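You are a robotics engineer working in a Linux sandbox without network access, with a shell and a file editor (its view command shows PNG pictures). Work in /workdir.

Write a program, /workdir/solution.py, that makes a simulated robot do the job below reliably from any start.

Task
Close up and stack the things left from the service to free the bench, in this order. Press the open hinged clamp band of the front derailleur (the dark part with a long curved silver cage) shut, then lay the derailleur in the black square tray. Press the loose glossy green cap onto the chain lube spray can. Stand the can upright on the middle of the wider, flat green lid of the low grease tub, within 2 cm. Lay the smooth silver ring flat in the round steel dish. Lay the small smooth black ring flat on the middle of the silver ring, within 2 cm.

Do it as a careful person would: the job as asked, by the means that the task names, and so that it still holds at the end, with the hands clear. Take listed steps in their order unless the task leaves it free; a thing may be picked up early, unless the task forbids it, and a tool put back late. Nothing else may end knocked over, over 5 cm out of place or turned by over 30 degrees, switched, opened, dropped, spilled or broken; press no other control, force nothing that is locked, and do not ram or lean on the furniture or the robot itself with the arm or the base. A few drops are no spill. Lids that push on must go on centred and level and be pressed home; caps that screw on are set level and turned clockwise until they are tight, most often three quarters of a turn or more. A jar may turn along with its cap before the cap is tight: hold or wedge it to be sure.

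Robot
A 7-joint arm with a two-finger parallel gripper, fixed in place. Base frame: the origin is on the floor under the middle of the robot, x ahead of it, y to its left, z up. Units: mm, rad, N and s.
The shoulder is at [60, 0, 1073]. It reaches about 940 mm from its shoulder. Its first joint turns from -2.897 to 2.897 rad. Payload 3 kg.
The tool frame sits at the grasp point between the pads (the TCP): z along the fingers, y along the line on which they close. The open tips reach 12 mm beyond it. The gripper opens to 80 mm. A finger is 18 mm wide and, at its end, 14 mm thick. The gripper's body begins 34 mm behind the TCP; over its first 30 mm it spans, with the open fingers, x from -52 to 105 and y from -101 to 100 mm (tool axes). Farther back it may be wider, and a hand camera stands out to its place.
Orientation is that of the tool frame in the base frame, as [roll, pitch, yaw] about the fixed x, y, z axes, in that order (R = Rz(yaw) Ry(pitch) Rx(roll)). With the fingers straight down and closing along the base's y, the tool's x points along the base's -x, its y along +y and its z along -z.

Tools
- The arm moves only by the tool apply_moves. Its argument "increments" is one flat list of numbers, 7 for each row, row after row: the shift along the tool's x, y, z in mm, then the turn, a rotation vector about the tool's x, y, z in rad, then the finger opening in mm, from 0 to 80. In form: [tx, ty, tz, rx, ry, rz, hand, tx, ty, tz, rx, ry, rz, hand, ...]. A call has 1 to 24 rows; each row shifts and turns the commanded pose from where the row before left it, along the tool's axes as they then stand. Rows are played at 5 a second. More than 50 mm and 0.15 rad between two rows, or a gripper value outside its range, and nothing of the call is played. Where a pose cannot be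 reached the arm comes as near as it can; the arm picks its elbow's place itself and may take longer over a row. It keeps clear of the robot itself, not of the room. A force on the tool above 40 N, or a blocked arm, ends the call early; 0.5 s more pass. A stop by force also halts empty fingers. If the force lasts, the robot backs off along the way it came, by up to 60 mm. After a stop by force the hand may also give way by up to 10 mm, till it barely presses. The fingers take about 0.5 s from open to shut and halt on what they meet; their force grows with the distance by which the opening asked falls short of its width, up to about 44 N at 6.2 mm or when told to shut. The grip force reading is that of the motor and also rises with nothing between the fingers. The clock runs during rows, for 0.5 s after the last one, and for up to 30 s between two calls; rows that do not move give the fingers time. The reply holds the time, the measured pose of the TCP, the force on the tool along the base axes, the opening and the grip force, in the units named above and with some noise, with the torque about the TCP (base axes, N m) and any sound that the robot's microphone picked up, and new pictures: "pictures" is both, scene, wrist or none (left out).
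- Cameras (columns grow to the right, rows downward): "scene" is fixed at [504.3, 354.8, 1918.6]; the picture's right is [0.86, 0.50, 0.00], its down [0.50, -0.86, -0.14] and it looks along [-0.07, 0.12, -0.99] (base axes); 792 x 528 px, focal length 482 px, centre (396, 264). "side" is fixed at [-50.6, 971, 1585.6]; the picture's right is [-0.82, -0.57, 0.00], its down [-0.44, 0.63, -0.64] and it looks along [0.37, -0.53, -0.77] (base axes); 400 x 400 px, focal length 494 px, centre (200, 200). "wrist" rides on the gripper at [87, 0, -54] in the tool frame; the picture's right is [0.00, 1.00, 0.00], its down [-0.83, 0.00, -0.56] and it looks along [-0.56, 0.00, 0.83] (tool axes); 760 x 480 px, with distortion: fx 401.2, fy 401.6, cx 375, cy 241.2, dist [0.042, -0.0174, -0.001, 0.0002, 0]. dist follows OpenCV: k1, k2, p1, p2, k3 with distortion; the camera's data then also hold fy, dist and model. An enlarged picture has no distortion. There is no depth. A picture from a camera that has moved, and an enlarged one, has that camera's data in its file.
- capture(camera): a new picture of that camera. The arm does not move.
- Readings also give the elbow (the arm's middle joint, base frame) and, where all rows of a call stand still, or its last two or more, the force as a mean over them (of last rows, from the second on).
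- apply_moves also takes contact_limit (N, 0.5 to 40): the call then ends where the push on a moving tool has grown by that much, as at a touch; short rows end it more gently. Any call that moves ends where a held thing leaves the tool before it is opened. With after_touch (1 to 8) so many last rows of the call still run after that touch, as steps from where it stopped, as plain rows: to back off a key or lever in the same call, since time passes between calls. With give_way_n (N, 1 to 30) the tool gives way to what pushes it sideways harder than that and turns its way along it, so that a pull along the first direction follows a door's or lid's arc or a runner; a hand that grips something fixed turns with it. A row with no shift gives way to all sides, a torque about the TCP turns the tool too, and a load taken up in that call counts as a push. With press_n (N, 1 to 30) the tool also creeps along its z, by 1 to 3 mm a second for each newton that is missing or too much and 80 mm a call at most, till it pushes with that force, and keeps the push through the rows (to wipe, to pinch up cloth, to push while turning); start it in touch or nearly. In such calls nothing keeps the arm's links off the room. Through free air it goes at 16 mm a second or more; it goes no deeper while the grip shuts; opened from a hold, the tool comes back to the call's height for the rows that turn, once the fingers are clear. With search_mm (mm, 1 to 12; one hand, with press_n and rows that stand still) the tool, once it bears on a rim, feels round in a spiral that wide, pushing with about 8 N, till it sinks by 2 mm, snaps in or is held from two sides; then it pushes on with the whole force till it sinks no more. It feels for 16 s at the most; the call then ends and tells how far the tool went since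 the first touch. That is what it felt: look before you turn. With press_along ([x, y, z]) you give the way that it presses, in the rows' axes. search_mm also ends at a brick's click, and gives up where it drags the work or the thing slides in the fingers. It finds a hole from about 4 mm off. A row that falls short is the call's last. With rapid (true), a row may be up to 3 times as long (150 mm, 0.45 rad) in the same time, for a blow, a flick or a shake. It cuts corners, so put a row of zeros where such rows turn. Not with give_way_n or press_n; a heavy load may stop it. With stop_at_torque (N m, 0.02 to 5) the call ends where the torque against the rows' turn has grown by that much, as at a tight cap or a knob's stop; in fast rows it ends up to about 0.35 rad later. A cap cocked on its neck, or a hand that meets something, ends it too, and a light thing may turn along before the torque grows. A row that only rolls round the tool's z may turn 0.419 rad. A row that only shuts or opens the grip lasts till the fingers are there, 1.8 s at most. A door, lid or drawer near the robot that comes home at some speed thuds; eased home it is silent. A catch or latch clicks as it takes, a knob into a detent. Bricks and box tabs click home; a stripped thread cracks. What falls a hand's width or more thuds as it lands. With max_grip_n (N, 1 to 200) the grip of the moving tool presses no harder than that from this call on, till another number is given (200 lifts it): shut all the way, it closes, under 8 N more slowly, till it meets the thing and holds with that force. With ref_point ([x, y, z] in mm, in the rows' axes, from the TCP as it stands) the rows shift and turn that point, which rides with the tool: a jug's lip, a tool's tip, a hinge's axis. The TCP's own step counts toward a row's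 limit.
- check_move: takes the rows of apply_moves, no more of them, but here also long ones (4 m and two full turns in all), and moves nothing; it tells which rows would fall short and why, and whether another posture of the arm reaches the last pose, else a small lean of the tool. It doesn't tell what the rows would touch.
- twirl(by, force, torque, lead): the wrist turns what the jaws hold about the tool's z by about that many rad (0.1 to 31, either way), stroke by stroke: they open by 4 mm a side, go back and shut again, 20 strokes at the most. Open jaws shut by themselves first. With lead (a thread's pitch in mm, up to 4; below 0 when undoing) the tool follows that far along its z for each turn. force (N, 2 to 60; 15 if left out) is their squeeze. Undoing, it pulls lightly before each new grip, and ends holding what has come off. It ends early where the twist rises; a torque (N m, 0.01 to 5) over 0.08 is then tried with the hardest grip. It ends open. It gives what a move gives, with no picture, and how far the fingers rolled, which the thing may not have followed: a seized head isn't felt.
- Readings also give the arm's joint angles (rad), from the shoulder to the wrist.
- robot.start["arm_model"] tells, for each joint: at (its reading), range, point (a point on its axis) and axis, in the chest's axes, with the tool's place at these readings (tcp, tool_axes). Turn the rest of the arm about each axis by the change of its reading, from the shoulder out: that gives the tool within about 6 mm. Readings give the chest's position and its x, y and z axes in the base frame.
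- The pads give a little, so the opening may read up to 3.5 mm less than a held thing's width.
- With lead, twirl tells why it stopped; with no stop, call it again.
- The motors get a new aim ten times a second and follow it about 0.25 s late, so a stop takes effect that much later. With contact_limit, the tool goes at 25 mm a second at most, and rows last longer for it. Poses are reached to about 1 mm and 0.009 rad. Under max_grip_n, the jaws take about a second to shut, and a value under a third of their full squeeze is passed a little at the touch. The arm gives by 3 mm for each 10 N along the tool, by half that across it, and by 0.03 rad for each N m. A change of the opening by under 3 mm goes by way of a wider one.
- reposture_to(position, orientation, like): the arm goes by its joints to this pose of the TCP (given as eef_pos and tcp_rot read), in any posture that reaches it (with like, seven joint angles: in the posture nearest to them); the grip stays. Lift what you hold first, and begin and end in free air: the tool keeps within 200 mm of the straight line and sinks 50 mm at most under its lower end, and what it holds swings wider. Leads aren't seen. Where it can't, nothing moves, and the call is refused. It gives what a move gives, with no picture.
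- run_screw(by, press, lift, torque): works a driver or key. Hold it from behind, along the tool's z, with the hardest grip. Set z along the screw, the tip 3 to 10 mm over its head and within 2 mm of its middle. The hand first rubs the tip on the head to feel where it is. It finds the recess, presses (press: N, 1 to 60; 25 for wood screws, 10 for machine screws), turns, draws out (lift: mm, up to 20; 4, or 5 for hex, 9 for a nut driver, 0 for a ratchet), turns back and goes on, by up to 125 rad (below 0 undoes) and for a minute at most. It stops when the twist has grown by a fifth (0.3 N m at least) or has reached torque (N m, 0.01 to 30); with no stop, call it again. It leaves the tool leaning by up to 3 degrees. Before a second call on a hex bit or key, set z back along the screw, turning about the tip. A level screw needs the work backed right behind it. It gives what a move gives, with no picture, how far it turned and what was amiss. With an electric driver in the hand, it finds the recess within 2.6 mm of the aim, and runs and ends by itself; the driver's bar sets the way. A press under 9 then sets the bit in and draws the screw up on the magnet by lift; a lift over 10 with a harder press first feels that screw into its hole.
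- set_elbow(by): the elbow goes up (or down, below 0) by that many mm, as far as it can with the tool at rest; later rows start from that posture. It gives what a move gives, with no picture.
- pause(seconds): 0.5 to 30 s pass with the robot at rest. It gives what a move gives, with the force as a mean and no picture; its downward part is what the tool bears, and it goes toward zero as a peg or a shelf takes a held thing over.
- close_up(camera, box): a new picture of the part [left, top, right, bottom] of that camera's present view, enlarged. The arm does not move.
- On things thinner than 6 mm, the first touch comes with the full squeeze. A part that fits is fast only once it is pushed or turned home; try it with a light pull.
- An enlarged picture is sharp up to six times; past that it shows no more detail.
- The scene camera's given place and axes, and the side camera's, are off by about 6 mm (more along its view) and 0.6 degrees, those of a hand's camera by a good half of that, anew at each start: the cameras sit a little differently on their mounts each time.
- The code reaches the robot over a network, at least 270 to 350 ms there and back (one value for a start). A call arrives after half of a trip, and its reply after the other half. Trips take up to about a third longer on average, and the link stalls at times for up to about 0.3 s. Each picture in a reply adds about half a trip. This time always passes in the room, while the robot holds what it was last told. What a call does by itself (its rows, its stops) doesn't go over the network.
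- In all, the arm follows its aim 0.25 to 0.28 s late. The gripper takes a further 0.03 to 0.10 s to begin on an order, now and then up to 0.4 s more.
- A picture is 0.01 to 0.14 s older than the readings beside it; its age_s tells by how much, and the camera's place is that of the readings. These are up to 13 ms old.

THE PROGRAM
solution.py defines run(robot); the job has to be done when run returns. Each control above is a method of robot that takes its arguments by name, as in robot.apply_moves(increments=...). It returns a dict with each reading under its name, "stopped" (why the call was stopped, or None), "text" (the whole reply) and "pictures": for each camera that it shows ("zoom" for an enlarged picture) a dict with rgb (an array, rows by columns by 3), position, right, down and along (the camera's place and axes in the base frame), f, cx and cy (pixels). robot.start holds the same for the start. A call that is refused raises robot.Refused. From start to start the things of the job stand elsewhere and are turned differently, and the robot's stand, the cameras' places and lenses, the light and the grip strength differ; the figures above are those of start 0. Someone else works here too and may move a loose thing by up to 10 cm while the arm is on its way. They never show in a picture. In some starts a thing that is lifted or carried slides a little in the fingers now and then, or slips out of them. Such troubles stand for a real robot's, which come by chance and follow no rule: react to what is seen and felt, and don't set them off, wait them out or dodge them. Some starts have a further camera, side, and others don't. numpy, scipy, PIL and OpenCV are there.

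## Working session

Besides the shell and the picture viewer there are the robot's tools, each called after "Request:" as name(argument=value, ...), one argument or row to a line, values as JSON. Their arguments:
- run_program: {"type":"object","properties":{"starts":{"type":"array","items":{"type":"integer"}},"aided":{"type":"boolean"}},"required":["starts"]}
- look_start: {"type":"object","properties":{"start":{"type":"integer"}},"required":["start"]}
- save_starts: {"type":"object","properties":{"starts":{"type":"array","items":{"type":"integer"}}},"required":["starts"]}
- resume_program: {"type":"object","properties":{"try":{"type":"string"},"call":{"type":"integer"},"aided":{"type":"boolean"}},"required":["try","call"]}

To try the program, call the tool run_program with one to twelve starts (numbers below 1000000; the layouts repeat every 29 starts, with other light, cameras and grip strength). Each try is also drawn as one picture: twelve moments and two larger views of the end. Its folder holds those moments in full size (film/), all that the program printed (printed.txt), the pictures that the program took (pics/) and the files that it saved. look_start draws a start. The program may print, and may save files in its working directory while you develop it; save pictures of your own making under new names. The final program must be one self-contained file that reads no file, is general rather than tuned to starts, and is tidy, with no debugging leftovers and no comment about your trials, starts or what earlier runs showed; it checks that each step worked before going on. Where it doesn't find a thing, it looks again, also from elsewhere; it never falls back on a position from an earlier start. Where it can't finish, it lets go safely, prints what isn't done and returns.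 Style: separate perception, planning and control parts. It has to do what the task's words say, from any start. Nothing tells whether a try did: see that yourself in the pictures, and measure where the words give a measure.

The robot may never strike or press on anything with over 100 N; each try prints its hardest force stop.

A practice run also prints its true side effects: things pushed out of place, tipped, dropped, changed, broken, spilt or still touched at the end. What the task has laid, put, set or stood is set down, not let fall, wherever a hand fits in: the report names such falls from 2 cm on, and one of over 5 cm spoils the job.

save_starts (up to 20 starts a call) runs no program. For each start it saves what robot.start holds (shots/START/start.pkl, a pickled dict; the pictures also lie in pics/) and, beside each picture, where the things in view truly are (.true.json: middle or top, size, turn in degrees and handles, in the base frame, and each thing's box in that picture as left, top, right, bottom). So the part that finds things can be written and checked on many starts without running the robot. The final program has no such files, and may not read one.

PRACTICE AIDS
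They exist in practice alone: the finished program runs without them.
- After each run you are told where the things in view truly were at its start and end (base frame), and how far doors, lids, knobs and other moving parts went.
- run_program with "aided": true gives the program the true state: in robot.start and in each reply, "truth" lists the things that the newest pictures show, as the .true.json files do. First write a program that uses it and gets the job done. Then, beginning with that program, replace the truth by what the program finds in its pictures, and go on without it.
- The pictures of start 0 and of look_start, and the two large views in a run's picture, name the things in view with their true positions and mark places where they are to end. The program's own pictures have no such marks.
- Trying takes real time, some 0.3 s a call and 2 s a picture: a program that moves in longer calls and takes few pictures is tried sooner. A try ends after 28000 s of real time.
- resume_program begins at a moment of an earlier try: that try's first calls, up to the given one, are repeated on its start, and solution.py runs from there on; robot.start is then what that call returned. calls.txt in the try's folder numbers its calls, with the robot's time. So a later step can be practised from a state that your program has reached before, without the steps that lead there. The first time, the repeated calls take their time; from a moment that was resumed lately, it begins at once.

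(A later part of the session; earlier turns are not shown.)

View /workdir/view/m1.png

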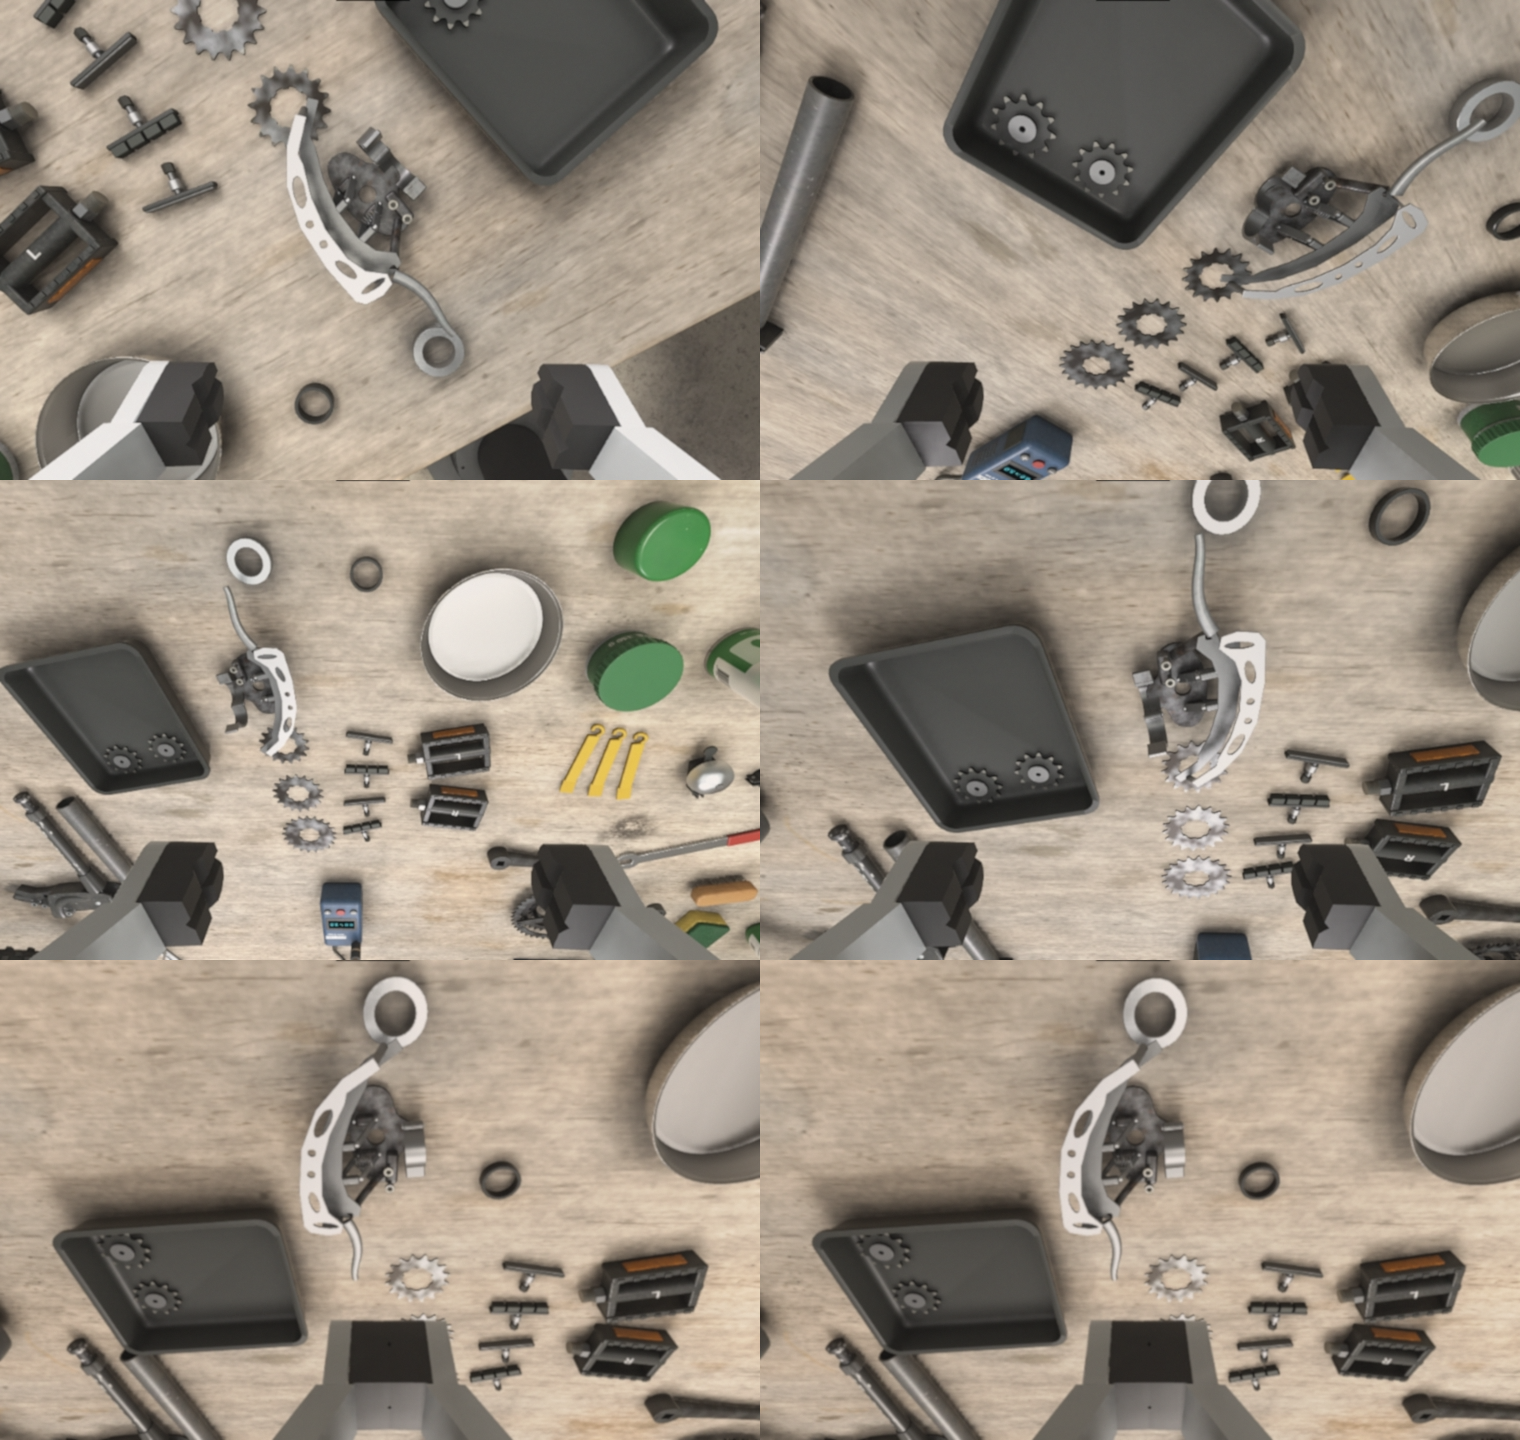

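```bash
cd /workdir && ls && wc -l src/* dev/debug.py && cat src/p0_geometry.py && cat dev/mk.sh && cat dev/debug.py
```

```text
dev
pics
runs
shots
solution.py
src
start0
view
  118 src/p0_geometry.py
  641 src/p1_perception.py
  303 src/p2_planning.py
  311 src/p3_control.py
  152 src/p4_job.py
   74 dev/debug.py
 1599 total
"""Clear a bicycle repair bench: derailleur, spray can with its cap, and two rings.

The file has five parts: geometry, perception, planning, control and the job itself.
Lengths are in mm, angles in rad and forces in N; poses are in the robot's base frame.
"""
import copy
import math

import cv2
import numpy as np
from scipy import fft, ndimage
from scipy.optimize import least_squares
from scipy.spatial import cKDTree
from scipy.spatial.transform import Rotation

# ======================================================================================
# Geometry
# ======================================================================================

UP = np.array([0.0, 0.0, 1.0])


def unit(v):
    v = np.asarray(v, float)
    return v / np.linalg.norm(v)


def rot(vector):
    return cv2.Rodrigues(np.asarray(vector, float))[0]


def rotvec(matrix):
    return Rotation.from_matrix(matrix).as_rotvec()


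def about_z(angle):
    return rot([0.0, 0.0, angle])


def heading(angle):
    return np.array([math.cos(angle), math.sin(angle), 0.0])


def wrap(angle):
    return (angle + math.pi) % (2 * math.pi) - math.pi


def swing(a, b):
    """The smallest rotation that takes the unit vector a to b, as a rotation vector."""
    axis = np.cross(a, b)
    sine = np.linalg.norm(axis)
    if sine < 1e-9:
        return np.zeros(3) if np.dot(a, b) > 0 else math.pi * unit(np.cross(a, [0.6, 0.8, 0.0]))
    return axis / sine * math.atan2(sine, np.dot(a, b))


def circle(radius, z, count):
    a = np.arange(count) * 2 * math.pi / count
    return np.column_stack([radius * np.cos(a), radius * np.sin(a), np.full(count, float(z))])


def lattice(*axes):
    return np.stack(np.meshgrid(*axes, indexing="ij"), -1).reshape(-1, len(axes)).astype(float)


def flat_distance(a, b):
    return math.hypot(a[0] - b[0], a[1] - b[1])


class Pose:
    """A rigid placement: position p and rotation matrix R."""

    def __init__(self, p=(0.0, 0.0, 0.0), R=None):
        self.p = np.array(p, float)
        self.R = np.eye(3) if R is None else np.array(R, float)

    def __matmul__(self, other):
        return Pose(self.p + self.R @ other.p, self.R @ other.R)

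    def inverse(self):
        return Pose(-self.R.T @ self.p, self.R.T)

    def world(self, points):
        return np.asarray(points, float) @ self.R.T + self.p

    def local(self, points):
        return (np.asarray(points, float) - self.p) @ self.R

    def shifted(self, by):
        return Pose(self.p + by, self.R)

    def raised(self, by):
        return self.shifted(UP * by)

    def at_height(self, z):
        return self.raised(z - self.p[2])

    def turned(self, vector, centre):
        turn = rot(vector)
        return Pose(centre + turn @ (self.p - centre), turn @ self.R)

    def gap(self, other):
        """Distance and angle to another pose."""
        return np.linalg.norm(self.p - other.p), np.linalg.norm(rotvec(self.R.T @ other.R))

    @property
    def axis(self):
        return self.R[:, 2]

    @property
    def tilt(self):
        return math.acos(np.clip(self.R[2, 2], -1, 1))

    @property
    def yaw(self):
        return math.atan2(self.R[1, 0], self.R[0, 0])


#!/bin/bash
cd /workdir
if [ "$1" = final ]; then cat src/p*.py > solution.py; else cat src/p*.py dev/debug.py "$@" > solution.py; fi
python -m py_compile solution.py && rm -rf __pycache__ && wc -l solution.py


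# ---------------------------------------------------------------- development logging
import time as _t, pickle as _pk
_LOG = open("log.txt", "w")
_T0 = _t.time()
def _log(*a): print("%5.0f" % (_t.time() - _T0), *a, file=_LOG, flush=True)
_NAMES = {"derailleur": "front derailleur", "black tray": "gear tray", "spray can": "chain lube can", "capped spray can": "chain lube can",
          "grease tub": "grease tub lid", "silver ring": "headset cup", "steel dish": "parts dish", "black ring": "headset spacer", "green cap": "lid"}
_TRUTH = {}; _JOB = []
def _f(v, n=1): return "[" + " ".join(("%." + str(n) + "f") % x for x in v) + "]"
class _Spy:
    def __init__(s, r): s.r = r; s.start = r.start; s.Refused = r.Refused; s.n = 0; s.take(r.start)
    def take(s, rep):
        for t in rep.get("truth") or []:
            if t["name"] == "derailleur clamp band":
                if abs(t["now"] - _TRUTH.get("band", 100)) > 0.9: _log("      band truth", t["now"]); _TRUTH["band"] = t["now"]
            if t["name"] not in _NAMES.values(): continue
            if t["name"] == "gear tray" and "tilt" not in t: continue
            old = _TRUTH.get(t["name"]); _TRUTH[t["name"]] = t
            if "top" in t: t["centre"] = t["top"]
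            if old and "centre" in t and "centre" in old and (np.abs(np.array(t["centre"]) - old["centre"]).max() > 3 or abs((t.get("tilt") or 0) - (old.get("tilt") or 0)) > 2):
                far = "eef_pos" in rep and flat_distance(rep["eef_pos"], t["centre"]) > 50
                if _JOB and _JOB[0].handler.hold and _NAMES[_JOB[0].handler.hold.shape.name] == t["name"]: continue
                _log("      TRUTH-MOVED" if far else "      truth", t["name"], t["centre"], t.get("yaw"), "tilt", t.get("tilt"), "was", old["centre"])
    def held(s, rep):
        h = _JOB and _JOB[0].handler.hold
        if not h or "eef_pos" not in rep: return ""
        t = [t for t in rep.get("truth") or [] if t["name"] == _NAMES[h.shape.name]]
        if not t: return ""
        tool = Pose(rep["eef_pos"], Rotation.from_euler("xyz", rep["tcp_rot"]).as_matrix()); b = tool @ h.pose
        mid = b.world([0, 0, {"derailleur": 18.4, "capped spray can": 81}.get(h.shape.name, h.shape.height / 2)])
        return "| HELD true-tool %s true-belief %s tilt %s/%.0f" % (_f(tool.local(t[0]["centre"]), 0), _f(np.array(t[0]["centre"]) - mid, 0), t[0].get("tilt"), math.degrees(b.tilt))
    def __getattr__(s, name):
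        def call(**k):
            rep = getattr(s.r, name)(**k); s.n += 1
            extra = [l for l in rep.get("text", "").splitlines() if l.startswith("heard") or "reach" in l]
            if name == "capture": _log("#%d capture" % s.n, k["camera"])
            elif "eef_pos" in rep:
                _log("#%d" % s.n, name[:5], "%2d" % (len(k.get("increments", [])) // 7), k.get("contact_limit", ""), "t%.0f" % rep["time_s"], _f(rep["eef_pos"]), "F", _f(rep["force"]), "op", rep["opening"],
                     ("touch" if "as much as was asked" in (rep["stopped"] or "") else "STOP " + rep["stopped"][:200] if rep["stopped"] else ""), *extra, s.held(rep))
            s.take(rep)
            return rep
        return call
def _wrap(cls, name, show):
    old = getattr(cls, name)
    def new(self, *a, **k):
        out = old(self, *a, **k); show(self, out, *a); return out
    setattr(cls, name, new)
def _seen(bench, out, view, shape, *a):
    if out is None: return _log("   NOT seen", shape.name); 
    t = _TRUTH.get(_NAMES[shape.name]); err = ""
    if t: err = "err " + _f(out.p[:2] - np.array(t.get("centre", t.get("top"))[:2]))
    _log("   seen", shape.name, _f(out.p), "yaw %.0f tilt %.0f" % (math.degrees(out.yaw), math.degrees(out.tilt)), "match %.2f share %.2f" % shape_support(view, shape, out), err)
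_wrap(Bench, "recognise", _seen)
_wrap(Job, "__init__", lambda j, *a: _JOB.append(j))
_wrap(Bench, "leads", lambda b, out, view, shape, *a: _log("   leads", shape.name, *[_f(s.pose.p[:2], 0) + "%.2f" % (s.match + s.score) for s in out[:3]]))
_wrap(Planner, "best", lambda p, out, *a: _log("   plan %.2f" % out[0], *([_f(p.model.split(out[1]), 2)] if len(out) > 1 else [])))
def _wrapf(name, show):
    old = globals()[name]
    def new(*a, **k):
        out = old(*a, **k); show(out, *a); return out
    globals()[name] = new
_wrapf("calibrate", lambda out, *a: _log("   calibrate", out and (_f(out[0].p), _f(rotvec(out[0].R), 4), "%.2f" % out[1])))
_wrapf("band_opening", lambda out, *a: _log("   band %.0f" % math.degrees(out)))
_wrapf("held_pose", lambda out, view, shape, expected, tool: _log("   held", shape.name, "shift", _f((out.p - expected.p) @ tool.R), "turn %.3f" % out.gap(expected)[1], "match %.2f -> %.2f" % (shape_support(view, shape, expected)[0], shape_support(view, shape, out)[0])))
_print = print
def print(*a, **k):
    _print(*a, **k)
    if "file" not in k: _log("PRINT", *a)
_run = run
def run(robot):
    _run(_Spy(robot))
    _log("end")
```

```bash
cd /workdir && sed -n 1,420p src/p1_perception.py
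```

```text
# ======================================================================================
# Perception: cameras, the shapes of the things, and finding those shapes in pictures
# ======================================================================================


class View:
    """One picture and its camera; mount is a measured correction of the camera's pose."""

    def __init__(self, picture, mount=None):
        self.rgb = picture["rgb"]
        self.height, self.width = self.rgb.shape[:2]
        axes = np.column_stack([picture["right"], picture["down"], picture["along"]])
        self.given = Pose(picture["position"], Rotation.from_matrix(axes).as_matrix())
        self.pose = self.given @ (mount or Pose())
        self.focal = np.array([picture["f"], picture.get("fy", picture["f"])])
        self.centre = np.array([picture["cx"], picture["cy"]]) - 0.5
        self.distortion = picture.get("dist")
        self.usable = np.zeros((self.height, self.width), np.float32)
        self.usable[3:-3, 3:-3] = 1
        self.tone = np.log(self.rgb.astype(np.float32) + 15)
        self._slopes = None

    def project(self, points):
        c = self.pose.local(points)
        n = c[..., :2] / np.maximum(c[..., 2:], 1.0)
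        if self.distortion is not None:
            k1, k2, p1, p2 = self.distortion[:4]
            x, y = n[..., 0], n[..., 1]
            r = np.minimum(x * x + y * y, 2.0)
            gain = 1 + k1 * r + k2 * r * r
            n = np.stack([x * gain + 2 * p1 * x * y + p2 * (r + 2 * x * x),
                          y * gain + 2 * p2 * x * y + p1 * (r + 2 * y * y)], -1)
        return n * self.focal + self.centre

    def on_plane(self, pixels, z):
        n = (np.asarray(pixels, float).reshape(-1, 2) - self.centre) / self.focal
        if self.distortion is not None:
            n = cv2.undistortPoints(n[:, None], np.eye(3), np.array(self.distortion, float))[:, 0]
        rays = np.column_stack([n, np.ones(len(n))]) @ self.pose.R.T
        return self.pose.p + rays * ((z - self.pose.p[2]) / np.minimum(rays[:, 2:], -1e-3))

    def mm_per_pixel(self, points):
        return np.maximum(self.pose.local(points)[..., 2], 1.0) / self.focal[0]

    @staticmethod
    def sample(image, pixels):
        grid = np.clip(pixels, -9, 9000).astype(np.float32)
        grid = grid if grid.ndim == 3 else grid[:, None]
        values = cv2.remap(image, grid, None, cv2.INTER_LINEAR)
        return values.reshape(pixels.shape[:-1] + image.shape[2:])

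    def sees(self, pixels):
        return self.sample(self.usable, pixels) > 0.99

    def hide(self, points, margin=4):
        """Leave out the part of the picture that the hull of these points covers."""
        points = points[self.pose.local(points)[:, 2] > 8]
        if len(points) > 2:
            hull = cv2.convexHull(np.clip(self.project(points), -4000, 4000).astype(np.int32))
            cv2.fillConvexPoly(self.usable, hull, 0)
            cv2.polylines(self.usable, [hull], True, 0, 2 * margin)

    def colours(self, points):
        """The colours at those of the points that are in view."""
        pixels = self.project(points)
        return self.sample(self.rgb, pixels)[self.sees(pixels)].astype(float) + 1

    @property
    def slopes(self):
        if self._slopes is None:
            self._slopes = tone_slopes(self.tone, 0.8)
        return self._slopes

    def from_above(self, corner, cells, step):
        """The picture laid flat on a level plane: its tones, and where they are usable."""
        grid = lattice(np.arange(cells[0]), np.arange(cells[1]), [0]) * step + corner
        pixels = self.project(grid).reshape(cells[0], cells[1], 2)
        shrink = step / float(np.median(self.mm_per_pixel(grid[::97])))
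        tone = cv2.GaussianBlur(self.tone, (0, 0), 0.4 * shrink) if shrink > 1.2 else self.tone
        return self.sample(tone, pixels), self.sees(pixels)


def tone_slopes(tone, sigma):
    """Slopes of the three colour tones along the columns and along the rows."""
    smooth = cv2.GaussianBlur(tone, (0, 0), sigma)
    return cv2.Scharr(smooth, -1, 1, 0, scale=1 / 32), cv2.Scharr(smooth, -1, 0, 1, scale=1 / 32)


# ---------------------------------------------------------------------------- shapes


def trace(corners, spacing, closed=True):
    """Points and tangents along a polyline."""
    corners = np.asarray(corners, float)
    if closed:
        corners = np.vstack([corners, corners[:1]])
    steps = np.diff(corners, axis=0)
    ends = np.cumsum(np.linalg.norm(steps, axis=1))
    along = np.arange(spacing / 2, ends[-1], spacing)
    side = np.searchsorted(ends, along)
    tangents = steps[side] / np.linalg.norm(steps[side], axis=1, keepdims=True)
    return corners[side + 1] - tangents * (ends[side] - along)[:, None], tangents


def level(corners, z):
    return np.column_stack([np.asarray(corners, float), np.full(len(corners), float(z))])


def oval(x, y, short, long, degrees, z):
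    return Pose([x, y, z], about_z(math.radians(degrees))).world(circle(0.5, 0, 24) * [short, long, 1])


def rounded_box(half_x, half_y, radius, z):
    arc = circle(radius, 0, 24)
    return np.vstack([arc[np.arange(6 * k, 6 * k + 7) % 24] + [sx * (half_x - radius), sy * (half_y - radius), z]
                      for k, (sx, sy) in enumerate([(1, 1), (-1, 1), (-1, -1), (1, -1)])])


def joined(traces):
    return np.vstack([t[0] for t in traces]), np.vstack([t[1] for t in traces])


class Turned:
    """A round thing: its section as (radius, height) corners, with the origin under its foot.

    rims are the circles that show as edges, walls the stretches whose outline shows, and
    marks the circles that are looked for from above.
    """

    def __init__(self, name, section, rims, walls, marks, looks_right):
        self.name, self.rims, self.walls, self.looks_right = name, rims, walls, looks_right
        self.radius, self.height = np.max(section, axis=0)
        self.turns, self.step = [0.0], min(1.6, self.radius / 14)
        self.marks = [(z, trace(circle(r, 0, 72), 0.7), 1.0) for r, z in marks]
        self.hull = np.vstack([circle(r, z, 20) for r, z in section if r > 0])
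        self.parts = [self.hull]
        outline = np.vstack([section, trace(level(section, 0), 11)[0][:, :2]])
        self.skin = np.vstack([circle(r, z, 1 + int(0.7 * r)) for r, z in outline])
        solid = np.zeros((int(self.height * 4) + 17, int(self.radius * 4) + 17), np.uint8)
        cv2.fillPoly(solid, [np.round(np.array(section) * 4 + 8).astype(np.int32)], 1)
        self._solid = solid > 0

    def blocks(self, points, eye, start=1.5):
        """Which of the points (own frame) the thing's own body hides from the eye."""
        rays = eye - points
        rays /= np.linalg.norm(rays, axis=1, keepdims=True)
        along = np.arange(start, math.hypot(2 * self.radius, self.height), 1.0)
        q = points[:, None] + rays[:, None] * along[None, :, None]
        row = np.clip(q[..., 2] * 4 + 8.5, 0, self._solid.shape[0] - 1).astype(int)
        column = np.clip(np.hypot(q[..., 0], q[..., 1]) * 4 + 8.5, 0, self._solid.shape[1] - 1).astype(int)
        return self._solid[row, column].sum(1) > 1

    def edges(self, eye):
        """Points and tangents (own frame) of the edges that show from the eye."""
        points, tangents = joined([trace(circle(r, z, 72), 1.2 + r / 25) for r, z in self.rims])
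        outward = points * [1, 1, 0] / np.hypot(points[:, :1], points[:, 1:2])
        hidden = self.blocks(points + 0.5 * outward, eye) & self.blocks(points - 0.5 * outward, eye)
        traces = [(points[~hidden], tangents[~hidden])]
        away, bearing = math.hypot(eye[0], eye[1]), math.atan2(eye[1], eye[0])
        for r0, z0, r1, z1 in self.walls:
            cosine = (r0 + (r1 - r0) * (eye[2] - z0) / (z1 - z0)) / max(away, 1e-6)
            for side in (-1, 1) if abs(cosine) < 0.95 else ():
                out = heading(bearing + side * math.acos(cosine))
                line, along = trace([out * r0 + UP * z0, out * r1 + UP * z1], 2.0, closed=False)
                hidden = self.blocks(line + out, eye)
                traces.append((line[~hidden], along[~hidden]))
        return joined(traces)


class Rounded(Turned):
    """A convex, glossy round thing: its highlights wander, so only its outline and rims count."""

    def __init__(self, name, section, rims, marks, looks_right):
        super().__init__(name, section, rims, [], marks, looks_right)
        self._surface = np.vstack([circle(r, z, 90) for r, z in section if r > 0])

    def edges(self, eye):
        middle = UP * self.height / 2
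        rays = (self._surface - eye) @ rot(swing(UP, unit(middle - eye)))
        flat = rays[:, :2] / rays[:, 2:] * np.linalg.norm(middle - eye)
        order = cv2.convexHull(flat.astype(np.float32), returnPoints=False)[:, 0]
        order = np.append(order, order[0])
        ends = np.append(0, np.cumsum(np.linalg.norm(np.diff(flat[order], axis=0), axis=1)))
        along = np.arange(0.5, ends[-1] - 0.5, 1.5)
        before, after = (np.column_stack([np.interp(along + k, ends, c) for c in self._surface[order].T])
                         for k in (-0.5, 0.5))
        outline = (before + after) / 2, (after - before) / np.linalg.norm(after - before, axis=1, keepdims=True)
        return joined([outline, super().edges(eye)]) if self.rims else outline


class Outlined:
    """A thing known by lines on it; marks are the level ones that are looked for from above."""

    def __init__(self, name, lines, marks, parts, turns, step, looks_right):
        self.name, self.marks, self.turns, self.step, self.looks_right = name, marks, turns, step, looks_right
        self.parts = parts
        self.hull = self.skin = np.vstack(parts)
        self._edges = joined(lines)
        self.radius = np.hypot(self.hull[:, 0], self.hull[:, 1]).max()
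        self.height = self.hull[:, 2].max()

    def edges(self, eye):
        return self._edges


def brightness(view, pose, points):
    colours = view.colours(pose.world(points))
    return colours.mean(1) if len(colours) > 3 else np.full(1, np.nan)


def is_green(colours):
    return (colours[..., 1] > 1.16 * colours[..., 0] + 3) & (colours[..., 1] > 1.06 * colours[..., 2] + 2)


def green_share(view, pose, points):
    colours = view.colours(pose.world(points))
    return is_green(colours).mean() if len(colours) > 3 else np.nan


def disc(radius, z):
    return np.vstack([circle(radius * k / 4, z, 10 * k) for k in range(1, 5)])


def looks_black_ring(view, pose):
    """Its glossy top may shine, so it is told by being thin: the ground shows in and around it."""
    close, apart = (np.median(brightness(view, pose, circle(r, 10, 40))) for r in (21, 28))
    hole = np.percentile(brightness(view, pose, disc(10, 10)), 80)
    return 0.68 < close / apart < 1.05 and 0.78 < close / hole < 1.45


def looks_silver_ring(view, pose):
    band = brightness(view, pose, circle(18.5, 12, 40))
    around = np.median(brightness(view, pose, circle(31, 6, 40)))
    return np.percentile(band, 20) > 0.5 * around and not green_share(view, pose, circle(18.5, 12, 40)) > 0.3


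def looks_dish(view, pose):
    return np.median(brightness(view, pose, disc(50, 13))) > 0.8 * np.median(brightness(view, pose, circle(88, 20, 60)))


def looks_cap(view, pose):
    return green_share(view, pose, disc(24, 30)) > 0.55


def looks_tub(view, pose):
    return green_share(view, pose, circle(38, 49, 60)) > 0.8


def looks_can(view, pose):
    nozzle = np.median(brightness(view, pose, disc(6, 161)))
    return nozzle > 70 and not green_share(view, pose, disc(24, 142)) > 0.4


def looks_capped_can(view, pose):
    return green_share(view, pose, disc(24, 160)) > 0.55


def looks_tray(view, pose):
    inside = np.median(brightness(view, pose, lattice(np.arange(-70, 71, 14), np.arange(-84, 85, 14), [25])))
    return inside < 0.75 * np.median(brightness(view, pose, trace(rounded_box(108, 124, 20, 25), 8)[0]))


def looks_derailleur(view, pose):
    return np.median(brightness(view, pose, lattice([-6, 0, 6, 12], np.arange(-42, 25, 5), [12]))) < 170


def ring_shape(name, inner, outer, height, looks_right):
    section = [(inner, 0), (outer, 0), (outer, height), (inner, height)]
    top = [(inner, height), (outer, height)]
    return Turned(name, section, top + [(outer, 0)], [(outer, 0, outer, height)], top, looks_right)


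BLACK_RING = ring_shape("black ring", 14.5, 17.35, 9.8, looks_black_ring)
SILVER_RING = ring_shape("silver ring", 14.5, 22.1, 11.8, looks_silver_ring)
DISH_FLOOR = 13.2
DISH = Turned("steel dish", [(0, 0), (64, 0), (74.2, 41.6), (72, 41.6), (63.2, 12.7), (0, 12.7)],
              [(74.2, 41.6), (63.2, 12.7)], [], [(74.2, 41.6), (63.2, 12.7)], looks_dish)
CAP_SECTION = [(32.5, 0), (31.7, 41), (31.3, 42.9), (30.2, 44.5), (28.6, 45.6), (26.7, 46), (0, 46)]
CAP = Rounded("green cap", [(0, 0)] + CAP_SECTION, [], [(31.5, 43)], looks_cap)
TUB = Turned("grease tub", [(0, 0), (39, 0), (39, 35), (43, 35), (43, 47.5), (42, 49), (0, 49)],
             [(42.5, 48.6), (38.9, 1.5)], [(39, 0, 39, 35)], [(42.5, 48.5)], looks_tub)
CAN = Turned("spray can", [(0, 0), (32.6, 0), (32.6, 125), (24, 141), (16.5, 146), (16.5, 149.5), (8, 149.5),
                           (8, 161.5), (0, 161.5)],
             [(32.7, 0), (32.5, 124), (16.2, 149.4), (13.1, 149.5), (7.8, 160)], [(32.6, 3, 32.6, 123)],
             [(32.6, 2), (32.5, 124), (16.2, 149.5), (13.1, 149.5), (7.8, 160)], looks_can)
CAP_SEAT = 130.3
CAPPED_CAN = Rounded("capped spray can", [(0, 0), (32.6, 0)] + [(r, CAP_SEAT + z) for r, z in CAP_SECTION],
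                     [(32.6, CAP_SEAT)], [(31.5, 173), (32.6, 2)], looks_capped_can)

TRAY_FLOOR, TRAY_RIM, TRAY_INSIDE = 3.5, 34.0, (73.0, 88.0)
TRAY = Outlined("black tray",
                [trace(rounded_box(87.5, 102.8, 13, TRAY_RIM), 4), trace(rounded_box(81.7, 97, 13, TRAY_RIM), 8)],
                [(TRAY_RIM, trace(rounded_box(87.5, 102.8, 13, 0), 1.5), 1.0)],
                [np.vstack([trace(rounded_box(73 + k, 88 + k, 13, z), 8)[0] for k, z in [(3, 3), (9, 34), (15, 34)]])],
                np.radians(np.arange(0, 180, 3)), 2.5, looks_tray)

# The derailleur's frame: z up from its foot, x along the clamp's hinge towards the cage.
HINGE = np.array([-26.2, -22.7, 17.0])
BAND_CENTRE, BAND_RADIUS, BAND_WIDTH = np.array([-26.2, -4.7, 17.3]), 17.2, 16.0
CAGE_TOP = [(-1.4, -85.5), (-4.9, -78.9), (18.6, -65.5), (21.5, -57.5), (34.9, -37.5), (45.2, -13.1), (49.9, 13.2),
            (47.2, 31.4), (37.7, 44.3), (40.4, 52.0), (51.8, 53.2), (65.2, 48.9), (69.1, 42.2), (66.0, 8.0),
            (56.9, -27.5), (40.5, -56.0), (19.8, -74.9)]
CAGE_HOLES = [(51.3, 43.0, 6.1, 21.9, 77), (56.6, 19.4, 8.0, 20.6, 4), (54.1, -6.2, 6.6, 6.6, 0),
              (50.3, -23.9, 6.7, 6.7, 0), (37.9, -45.8, 9.8, 24.8, 144)]
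CAGE_LOW = [(-16.2, -92.0), (-20.2, -84.8), (3.8, -70.7), (6.3, -62.4), (19.5, -41.5), (29.5, -15.0), (34.3, 11.0),
            (31.8, 27.0), (22.3, 40.0), (25.0, 48.5)]
FOOT = [(-12.5, -30), (-9, -43), (-3, -50.5), (4, -52.2), (11, -50), (17, -42), (22, -30), (26, -10), (26, 5),
        (22, 18), (16, 29), (8, 34), (0, 34)]
CABLE_ARM = [(34, 52), (31, 62), (29.5, 75), (30.5, 88), (34.5, 102), (38, 114), (38, 126)]


def derailleur_shape():
    cage = [level(CAGE_TOP, 51.7)] + [oval(*hole, 51.7) for hole in CAGE_HOLES]
    screws = [oval(-3.5, y, 7.4, 7.4, 0, 27.5) for y in (12, 27.3)]
    low = trace(level(CAGE_LOW, 34.5), 2.0, closed=False)
    foot = trace(level(FOOT, 6), 2.0, closed=False)
    lines = [trace(loop, 1.5) for loop in cage + screws + [oval(4.7, -9.6, 15.2, 15.2, 0, 5.5)]] + [low, foot]
    marks = [(51.7, joined([trace(loop, 1.0) for loop in cage]), 3.0), (34.5, low, 1.0)]
    top, under, base, arm = (trace(level(line, z), 8)[0] for line, z in
                             [(CAGE_TOP, 52), (CAGE_LOW, 33), (FOOT, 0), (CABLE_ARM, 36)])
    parts = [np.vstack([top, under, base]), np.vstack([arm - [4, 0, 0], arm + [4, 0, 5]]),
             lattice([-35, -19], [-24, -12, 0, 12, 22], [0, 17, 34])]
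    return Outlined("derailleur", lines, marks, parts, np.radians(np.arange(0, 360, 4)), 1.6, looks_derailleur)


DERAILLEUR = derailleur_shape()


def band_edges(angle):
    """The edges of the clamp's hinged half (derailleur's frame) when it is open by the angle."""
    arc = [BAND_CENTRE - HINGE + BAND_RADIUS * np.array([0, math.cos(a), math.sin(a)])
           for a in np.radians(np.arange(170, 14, -5))]
    side, lug = np.array([BAND_WIDTH / 2, 0, 0]), np.array([0, 45.0, 4.5])
    points, tangents = joined([trace(np.vstack([arc, lug]) + k * side, 1.0, closed=False) for k in (-1, 1)]
                              + [trace([lug - side, lug + side], 0.7, closed=False)])
    hinge = Pose(HINGE, rot([angle, 0, 0]))
    return hinge.world(points), tangents @ hinge.R.T


def finger_hulls(opening):
    """Corners (tool frame) of the tip and of the shank of each finger."""
    half = opening / 2
    tip = lattice([-9.5, 9.5], [half - 1, half + 14], [-8, 11])
    shank = np.vstack([lattice([-10, 10], [half, half + 15], [-6]), lattice([-11, 11], [half + 3, half + 29], [-36])])
    return [hull * [1, side, 1] for side in (-1, 1) for hull in (tip, shank)]


# ---------------------------------------------------------------------------- fitting


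def edge_profiles(view, points, tangents, offsets):
    """Edge strength across the projected edges, at offsets in mm, for the points in view."""
    pixels = view.project(points)
    along = view.project(points + 0.3 * tangents) - pixels
    scale = view.mm_per_pixel(points)
    length = np.linalg.norm(along, axis=1)
    keep = view.sees(pixels) & (length * scale > 0.05)
    if not keep.any():
        return keep, None, None, None, None
    pixels, scale, along = pixels[keep], scale[keep], along[keep] / length[keep, None]
    normals = along[:, ::-1] * [1, -1]
    spots = pixels[:, None] + normals[:, None] * (offsets[None, :] / scale[:, None])[..., None]
    gx, gy = (view.sample(slope, spots) for slope in view.slopes)
    across = np.linalg.norm(gx * normals[:, None, :1] + gy * normals[:, None, 1:], axis=2)
    askew = np.linalg.norm(gx * along[:, None, :1] + gy * along[:, None, 1:], axis=2)
    return keep, pixels, normals, scale, np.maximum(across - 1.5 * askew, 0) * view.sees(spots)


def saturated(strength):
    return strength ** 2 / (strength ** 2 + 0.025 ** 2)


def support(view, points, tangents, slack=0.5):
    """How well the picture bears out these edges (0 to 1), and the share of them in view."""
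    slack = max(slack, 0.7 * float(np.median(view.mm_per_pixel(points))))
    keep, _, _, _, strength = edge_profiles(view, points, tangents, np.linspace(-slack, slack, 5))
    return (float(saturated(strength.max(1)).mean()) if keep.any() else 0.0), float(keep.mean())


def shape_support(view, shape, pose):
    points, tangents = shape.edges(pose.local(view.pose.p))
    return support(view, pose.world(points), tangents @ pose.R.T)


def edge_matches(view, shape, pose, reach):
    """For the shape's edge points, the nearest clear edge of the picture within reach."""
    points, tangents = shape.edges(pose.local(view.pose.p))
    if len(points) < 8:
        return None
    reach = max(reach, 1.5 * float(view.mm_per_pixel(pose.world(points.mean(0)))))
    offsets = np.linspace(-reach, reach, 31)
    keep, pixels, normals, scale, strength = edge_profiles(view, pose.world(points), tangents @ pose.R.T, offsets)
    if keep.sum() < 8:
        return None
    before, at, after = strength[:, :-2], strength[:, 1:-1], strength[:, 2:]
    merit = ((at > before) & (at >= after)) * np.sqrt(at) * saturated(at) * np.exp(-(offsets[1:-1] / reach) ** 2)
    rows, best = np.arange(len(at)), merit.argmax(1)
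    before, at, after = before[rows, best], at[rows, best], after[rows, best]
    fraction = np.clip(0.5 * (after - before) / np.maximum(2 * at - before - after, 1e-9), -0.5, 0.5)
    shift = (offsets[1:-1][best] + fraction * (offsets[1] - offsets[0])) / scale
    weight = np.sqrt(saturated(at)) * (merit[rows, best] > 0) * scale
    return view, points[keep], pixels + normals * shift[:, None], normals * weight[:, None]


def fit_shape(views, shape, pose, moves=None, reaches=(3.0, 1.5, 0.8), reluctance=0.03):
    """Move the shape onto the pictures' edges, on its support unless other moves are given.

    moves has a row (shift, turn) in the base frame for each way in which the shape may move.
    """
    if moves is None:
        moves = np.eye(6)[[0, 1] if isinstance(shape, Turned) and abs(pose.axis[2]) > 0.9 else [0, 1, 5]]
    for reach in reaches:
        matches = [m for m in (edge_matches(view, shape, pose, reach) for view in views) if m]
        if not matches:
            break
        middle = pose.world([0, 0, shape.height / 2])

        def moved(x):
            change = x @ moves
            return pose.turned(change[3:] / 40, middle).shifted(change[:3])
```

```bash
cd /workdir && sed -n 420,641p src/p1_perception.py
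```

```text
            return pose.turned(change[3:] / 40, middle).shifted(change[:3])

        def misfit(x):
            trial = moved(x)
            terms = [((view.project(trial.world(points)) - pixels) * normals).sum(1)
                     for view, points, pixels, normals in matches]
            return np.concatenate(terms + [reluctance * x])

        pose = moved(least_squares(misfit, np.zeros(len(moves)), loss="cauchy", f_scale=reach / 4, max_nfev=25).x)
    return pose


SURE_MATCH = 0.6


class Sighting:
    """Where a shape was seen: its score in the search, its edges' match and the share in view."""

    def __init__(self, view, shape, pose, score=0.0):
        self.pose, self.score = pose, score
        self.match, self.share = shape_support(view, shape, pose)


def direction_field(view, corner, cells, step):
    """Edges of the picture laid flat, as complex numbers at twice their normal's angle."""
    tone, usable = view.from_above(corner, cells, step)
    along_y, along_x = tone_slopes(tone, 0.9)
    doubled = ((along_x + 1j * along_y) ** 2).sum(2)
    usable = cv2.erode(usable.astype(np.uint8), np.ones((5, 5)))
    return (doubled / (np.abs(doubled) + 0.035 ** 2) * usable).astype(np.complex64)


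def search_upright(view, shape, low, high, base, count=4):
    """The likeliest upright poses of the shape on a support at height base, within a box."""
    step = max(shape.step, 0.75 * float(view.mm_per_pixel(np.append((low + high) / 2, base))))
    pad = shape.radius + 4 * step
    corner = np.array([low[0] - pad, low[1] - pad, base])
    cells = [fft.next_fast_len(int((high[k] - low[k] + 2 * pad) / step)) for k in (0, 1)]
    fields = {z: fft.fft2(direction_field(view, corner + UP * z, cells, step)) for z in {m[0] for m in shape.marks}}
    total = sum(weight for _, _, weight in shape.marks)
    best, best_turn = np.full(cells, -1.0, np.float32), np.zeros(cells, np.float32)
    for turn in shape.turns:
        R, product = about_z(turn), 0
        for z, (points, tangents), weight in shape.marks:
            cell = np.round(points @ R.T / step).astype(int)
            t = tangents @ R.T
            stencil = np.zeros(cells, np.complex64)
            np.add.at(stencil, (cell[:, 0], cell[:, 1]), -(t[:, 0] + 1j * t[:, 1]) ** 2 * weight / total / len(t))
            product = product + fields[z] * np.conj(fft.fft2(stencil))
        score = fft.ifft2(product).real
        best_turn[score > best] = turn
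        best = np.maximum(best, score)
    edge = int(pad / step)
    inner = np.zeros(cells, bool)
    inner[edge:-edge, edge:-edge] = True
    peaks = np.argwhere(inner & (best > 0.2) & (best == ndimage.maximum_filter(best, int(14 / step))))
    found = []
    for i, j in sorted(peaks, key=lambda cell: -best[cell[0], cell[1]])[:30]:
        pose = Pose(corner + [i * step, j * step, 0], about_z(best_turn[i, j]))
        sighting = Sighting(view, shape, fit_shape([view], shape, pose), float(best[i, j]))
        if shape.looks_right(view, sighting.pose):
            found.append(sighting)
            if len(found) == count:
                break
    return sorted(found, key=lambda s: -s.match - s.score)


def band_opening(view, pose):
    """The angle by which the derailleur's band stands open in the picture."""
    angles = np.radians(np.arange(0, 111, 5))
    edges = [band_edges(angle) for angle in angles]
    return angles[np.argmax([support(view, pose.world(p), t @ pose.R.T)[0] for p, t in edges])]


def held_pose(view, shape, expected, tool):
    """Where a held thing is: between the pads it can only slide and turn about their line."""
    x, y, z = tool.R.T
    moves = np.array([[*x, 0, 0, 0], [*y, 0, 0, 0], [*z, 0, 0, 0], [0, 0, 0, *y]])
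    best = Sighting(view, shape, fit_shape([view], shape, expected, moves[1:2]))
    for count, reaches in (3, (3.0, 1.5, 0.8)), (3, (10.0, 6.0, 3.0, 1.5, 0.8)), (4, (10.0, 6.0, 3.0, 1.5, 0.8)):
        trial = Sighting(view, shape, fit_shape([view], shape, expected, moves[:count], reaches, 0.3))
        if trial.match > best.match + 0.1 and trial.share > 0.8 * best.share and trial.pose.gap(expected)[0] < 18:
            best = trial
    return best.pose


def clutter(view, centre, half):
    """Points of a level square at which the picture shows the edges of things."""
    corner = centre - [half, half, 0]
    tone, usable = view.from_above(corner, (int(half * 2), int(half * 2)), 1.0)
    strength = np.hypot(*tone_slopes(tone, 1.0)).mean(2) * cv2.erode(usable.astype(np.uint8), np.ones((7, 7)))
    if not strength.any():
        return np.zeros((0, 3))
    busy = strength > 3 * np.percentile(strength[strength > 0], 40) + 0.025
    cells = np.argwhere(cv2.blur(busy.astype(np.float32), (3, 3))[::3, ::3] > 0.3) * 3
    return level(cells, 0) + corner


# ---------------------------------------------------------------------------- calibration


def peak_offset(scores):
    """The place of the highest score, between cells, and how firm it is in each direction."""
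    i, j = np.unravel_index(scores.argmax(), scores.shape)
    if scores[i, j] < 0.7 or min(i, j) == 0 or max(i, j) == len(scores) - 1:
        return None
    q = scores[i - 1:i + 2, j - 1:j + 2]
    cross = (q[2, 2] + q[0, 0] - q[0, 2] - q[2, 0]) / 4
    bend = -np.array([[q[2, 1] + q[0, 1] - 2 * q[1, 1], cross], [cross, q[1, 2] + q[1, 0] - 2 * q[1, 1]]])
    firmness, directions = np.linalg.eigh(bend)
    if firmness[0] < 1e-4:
        return None
    fraction = np.linalg.solve(bend, [q[2, 1] - q[0, 1], q[1, 2] - q[1, 0]]) / 2
    if np.abs(fraction).max() > 1.5:
        return None
    return np.array([i, j]) - len(scores) // 2 + fraction, (directions * np.sqrt(firmness / firmness[1])).T


def grain_ties(views, centre, reach, half=220, patch=16):
    """Pairs of rays from two pictures that meet the same spot of the bench's grain."""
    corner, flats, ties = centre - [half, half, 0], [], []
    for view in views:
        tone, usable = view.from_above(corner, (2 * half, 2 * half), 1.0)
        grey = tone.mean(2)
        dark = ndimage.maximum_filter(grey < np.percentile(grey, 80) - 0.7, 9)
        grain = cv2.GaussianBlur(grey, (0, 0), 0.8) - cv2.GaussianBlur(grey, (0, 0), 4)
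        flats.append((view, grain, ndimage.minimum_filter(usable & ~dark, 2 * patch)))
    spots = lattice(*[np.arange(patch + reach, 2 * half - patch - reach, 20)] * 2).astype(int)
    for k, (first, grain, plain) in enumerate(flats):
        for second, other, also_plain in flats[k + 1:]:
            for i, j in spots[(plain & also_plain)[spots[:, 0], spots[:, 1]]]:
                wide = patch + reach
                peak = peak_offset(cv2.matchTemplate(other[i - wide:i + wide, j - wide:j + wide],
                                                     grain[i - patch:i + patch, j - patch:j + patch],
                                                     cv2.TM_CCOEFF_NORMED))
                if peak:
                    spot = corner + [i, j, 0]
                    rays = first.pose.local(spot), second.pose.local(spot + [*peak[0], 0])
                    ties.append(([first.given.p, second.given.p], [first.given.R, second.given.R], rays, peak[1]))
    return [np.array(column) for column in zip(*ties)]


def calibrate(views, centre):
    """The hand camera's mount correction and the bench's height, or None if they stay unsure."""
    x = np.append(np.zeros(6), centre[2])
    for reach in (28, 5):
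        for view in views:
            view.pose = view.given @ Pose(x[:3], rot(x[3:6] / 300))
        ties = grain_ties(views, np.append(centre[:2], x[6]), reach)
        if not ties or len(ties[0]) < 40:
            return None
        places, axes, rays, firmness = ties

        def misfit(y):
            eyes = places + axes @ y[:3]
            lines = np.einsum("nkij,nkj->nki", axes, rays @ rot(y[3:6] / 300).T)
            spots = (eyes + lines * (y[6] - eyes[..., 2:]) / lines[..., 2:])[..., :2]
            return np.append(np.einsum("nij,nj->ni", firmness, spots[:, 0] - spots[:, 1]), 0.02 * y[:6])

        for scale in (3.0, 1.0, 0.3):
            x = least_squares(misfit, x, loss="cauchy", f_scale=scale).x
    if np.median(np.abs(misfit(x))) > 0.3:
        return None
    return Pose(x[:3], rot(x[3:6] / 300)), x[6]


# ---------------------------------------------------------------------------- the bench

CARRIERS = {TRAY: (TRAY_FLOOR, 85), DISH: (DISH_FLOOR, 60), TUB: (TUB.height, 32), SILVER_RING: (SILVER_RING.height, 14)}
MAY_REST_ON = {DERAILLEUR: [TRAY], CAP: [DISH, TUB], CAPPED_CAN: [TUB], SILVER_RING: [DISH],
               BLACK_RING: [DISH, SILVER_RING]}


class Bench:
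    """What is known of the bench: its height, and where each thing was last seen."""

    def __init__(self):
        self.height = 760.0  # A usual workbench, until calibration has measured this one.
        self.poses = {}

    def set_height(self, height):
        self.poses = {shape: pose.raised(height - self.height) for shape, pose in self.poses.items()}
        self.height = height

    def supports(self, shape):
        """The top, middle and radius of each known thing on which this shape may rest."""
        return [(self.poses[c].p[2] + CARRIERS[c][0], self.poses[c].p, CARRIERS[c][1])
                for c in MAY_REST_ON.get(shape, []) if c in self.poses]

    def rest_height(self, shape, point):
        return max([self.height] + [top for top, middle, radius in self.supports(shape)
                                    if flat_distance(point, middle) < radius])

    def candidates(self, view, shape, low, high):
        """Sightings of the shape within a box, on the bench or on what may carry it."""
        found = search_upright(view, shape, low, high, self.height)
        for top, middle, radius in self.supports(shape):
            if np.all(middle[:2] + radius > low) and np.all(middle[:2] - radius < high):
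                found += search_upright(view, shape, middle[:2] - radius, middle[:2] + radius, top, 2)
        return [s for s in found if abs(self.rest_height(shape, s.pose.p) - s.pose.p[2]) < 1]

    def leads(self, view, shape, middle, reach):
        """Likely places of the shape in a far picture, the likeliest first."""
        corners = view.on_plane(lattice([0, view.width], [0, view.height]), self.height)[:, :2]
        low, high = np.maximum(corners.min(0), middle[:2] - reach), np.minimum(corners.max(0), middle[:2] + reach)
        if np.any(high - low < 50):
            return []
        found = [s for s in self.candidates(view, shape, low, high) if flat_distance(s.pose.p, middle) < reach]
        return sorted([s for s in found if s.match + s.score > 1.1], key=lambda s: -s.match - s.score)

    def recognise(self, view, shape, around, reach):
        """Look for the shape near a point of a close picture, and note where it is."""
        found = [s for s in self.candidates(view, shape, around[:2] - reach, around[:2] + reach) if s.share > 0.5]
        if shape in self.poses:
            again = Sighting(view, shape, fit_shape([view], shape, self.poses[shape]))
            if again.share > 0.12 and again.match > max([s.match - 0.03 for s in found] + [0]):
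                found = [again]
        best = max(found, key=lambda s: s.match, default=None)
        if best is None or best.match < SURE_MATCH:
            return None
        self.poses[shape] = best.pose
        return best.pose
```

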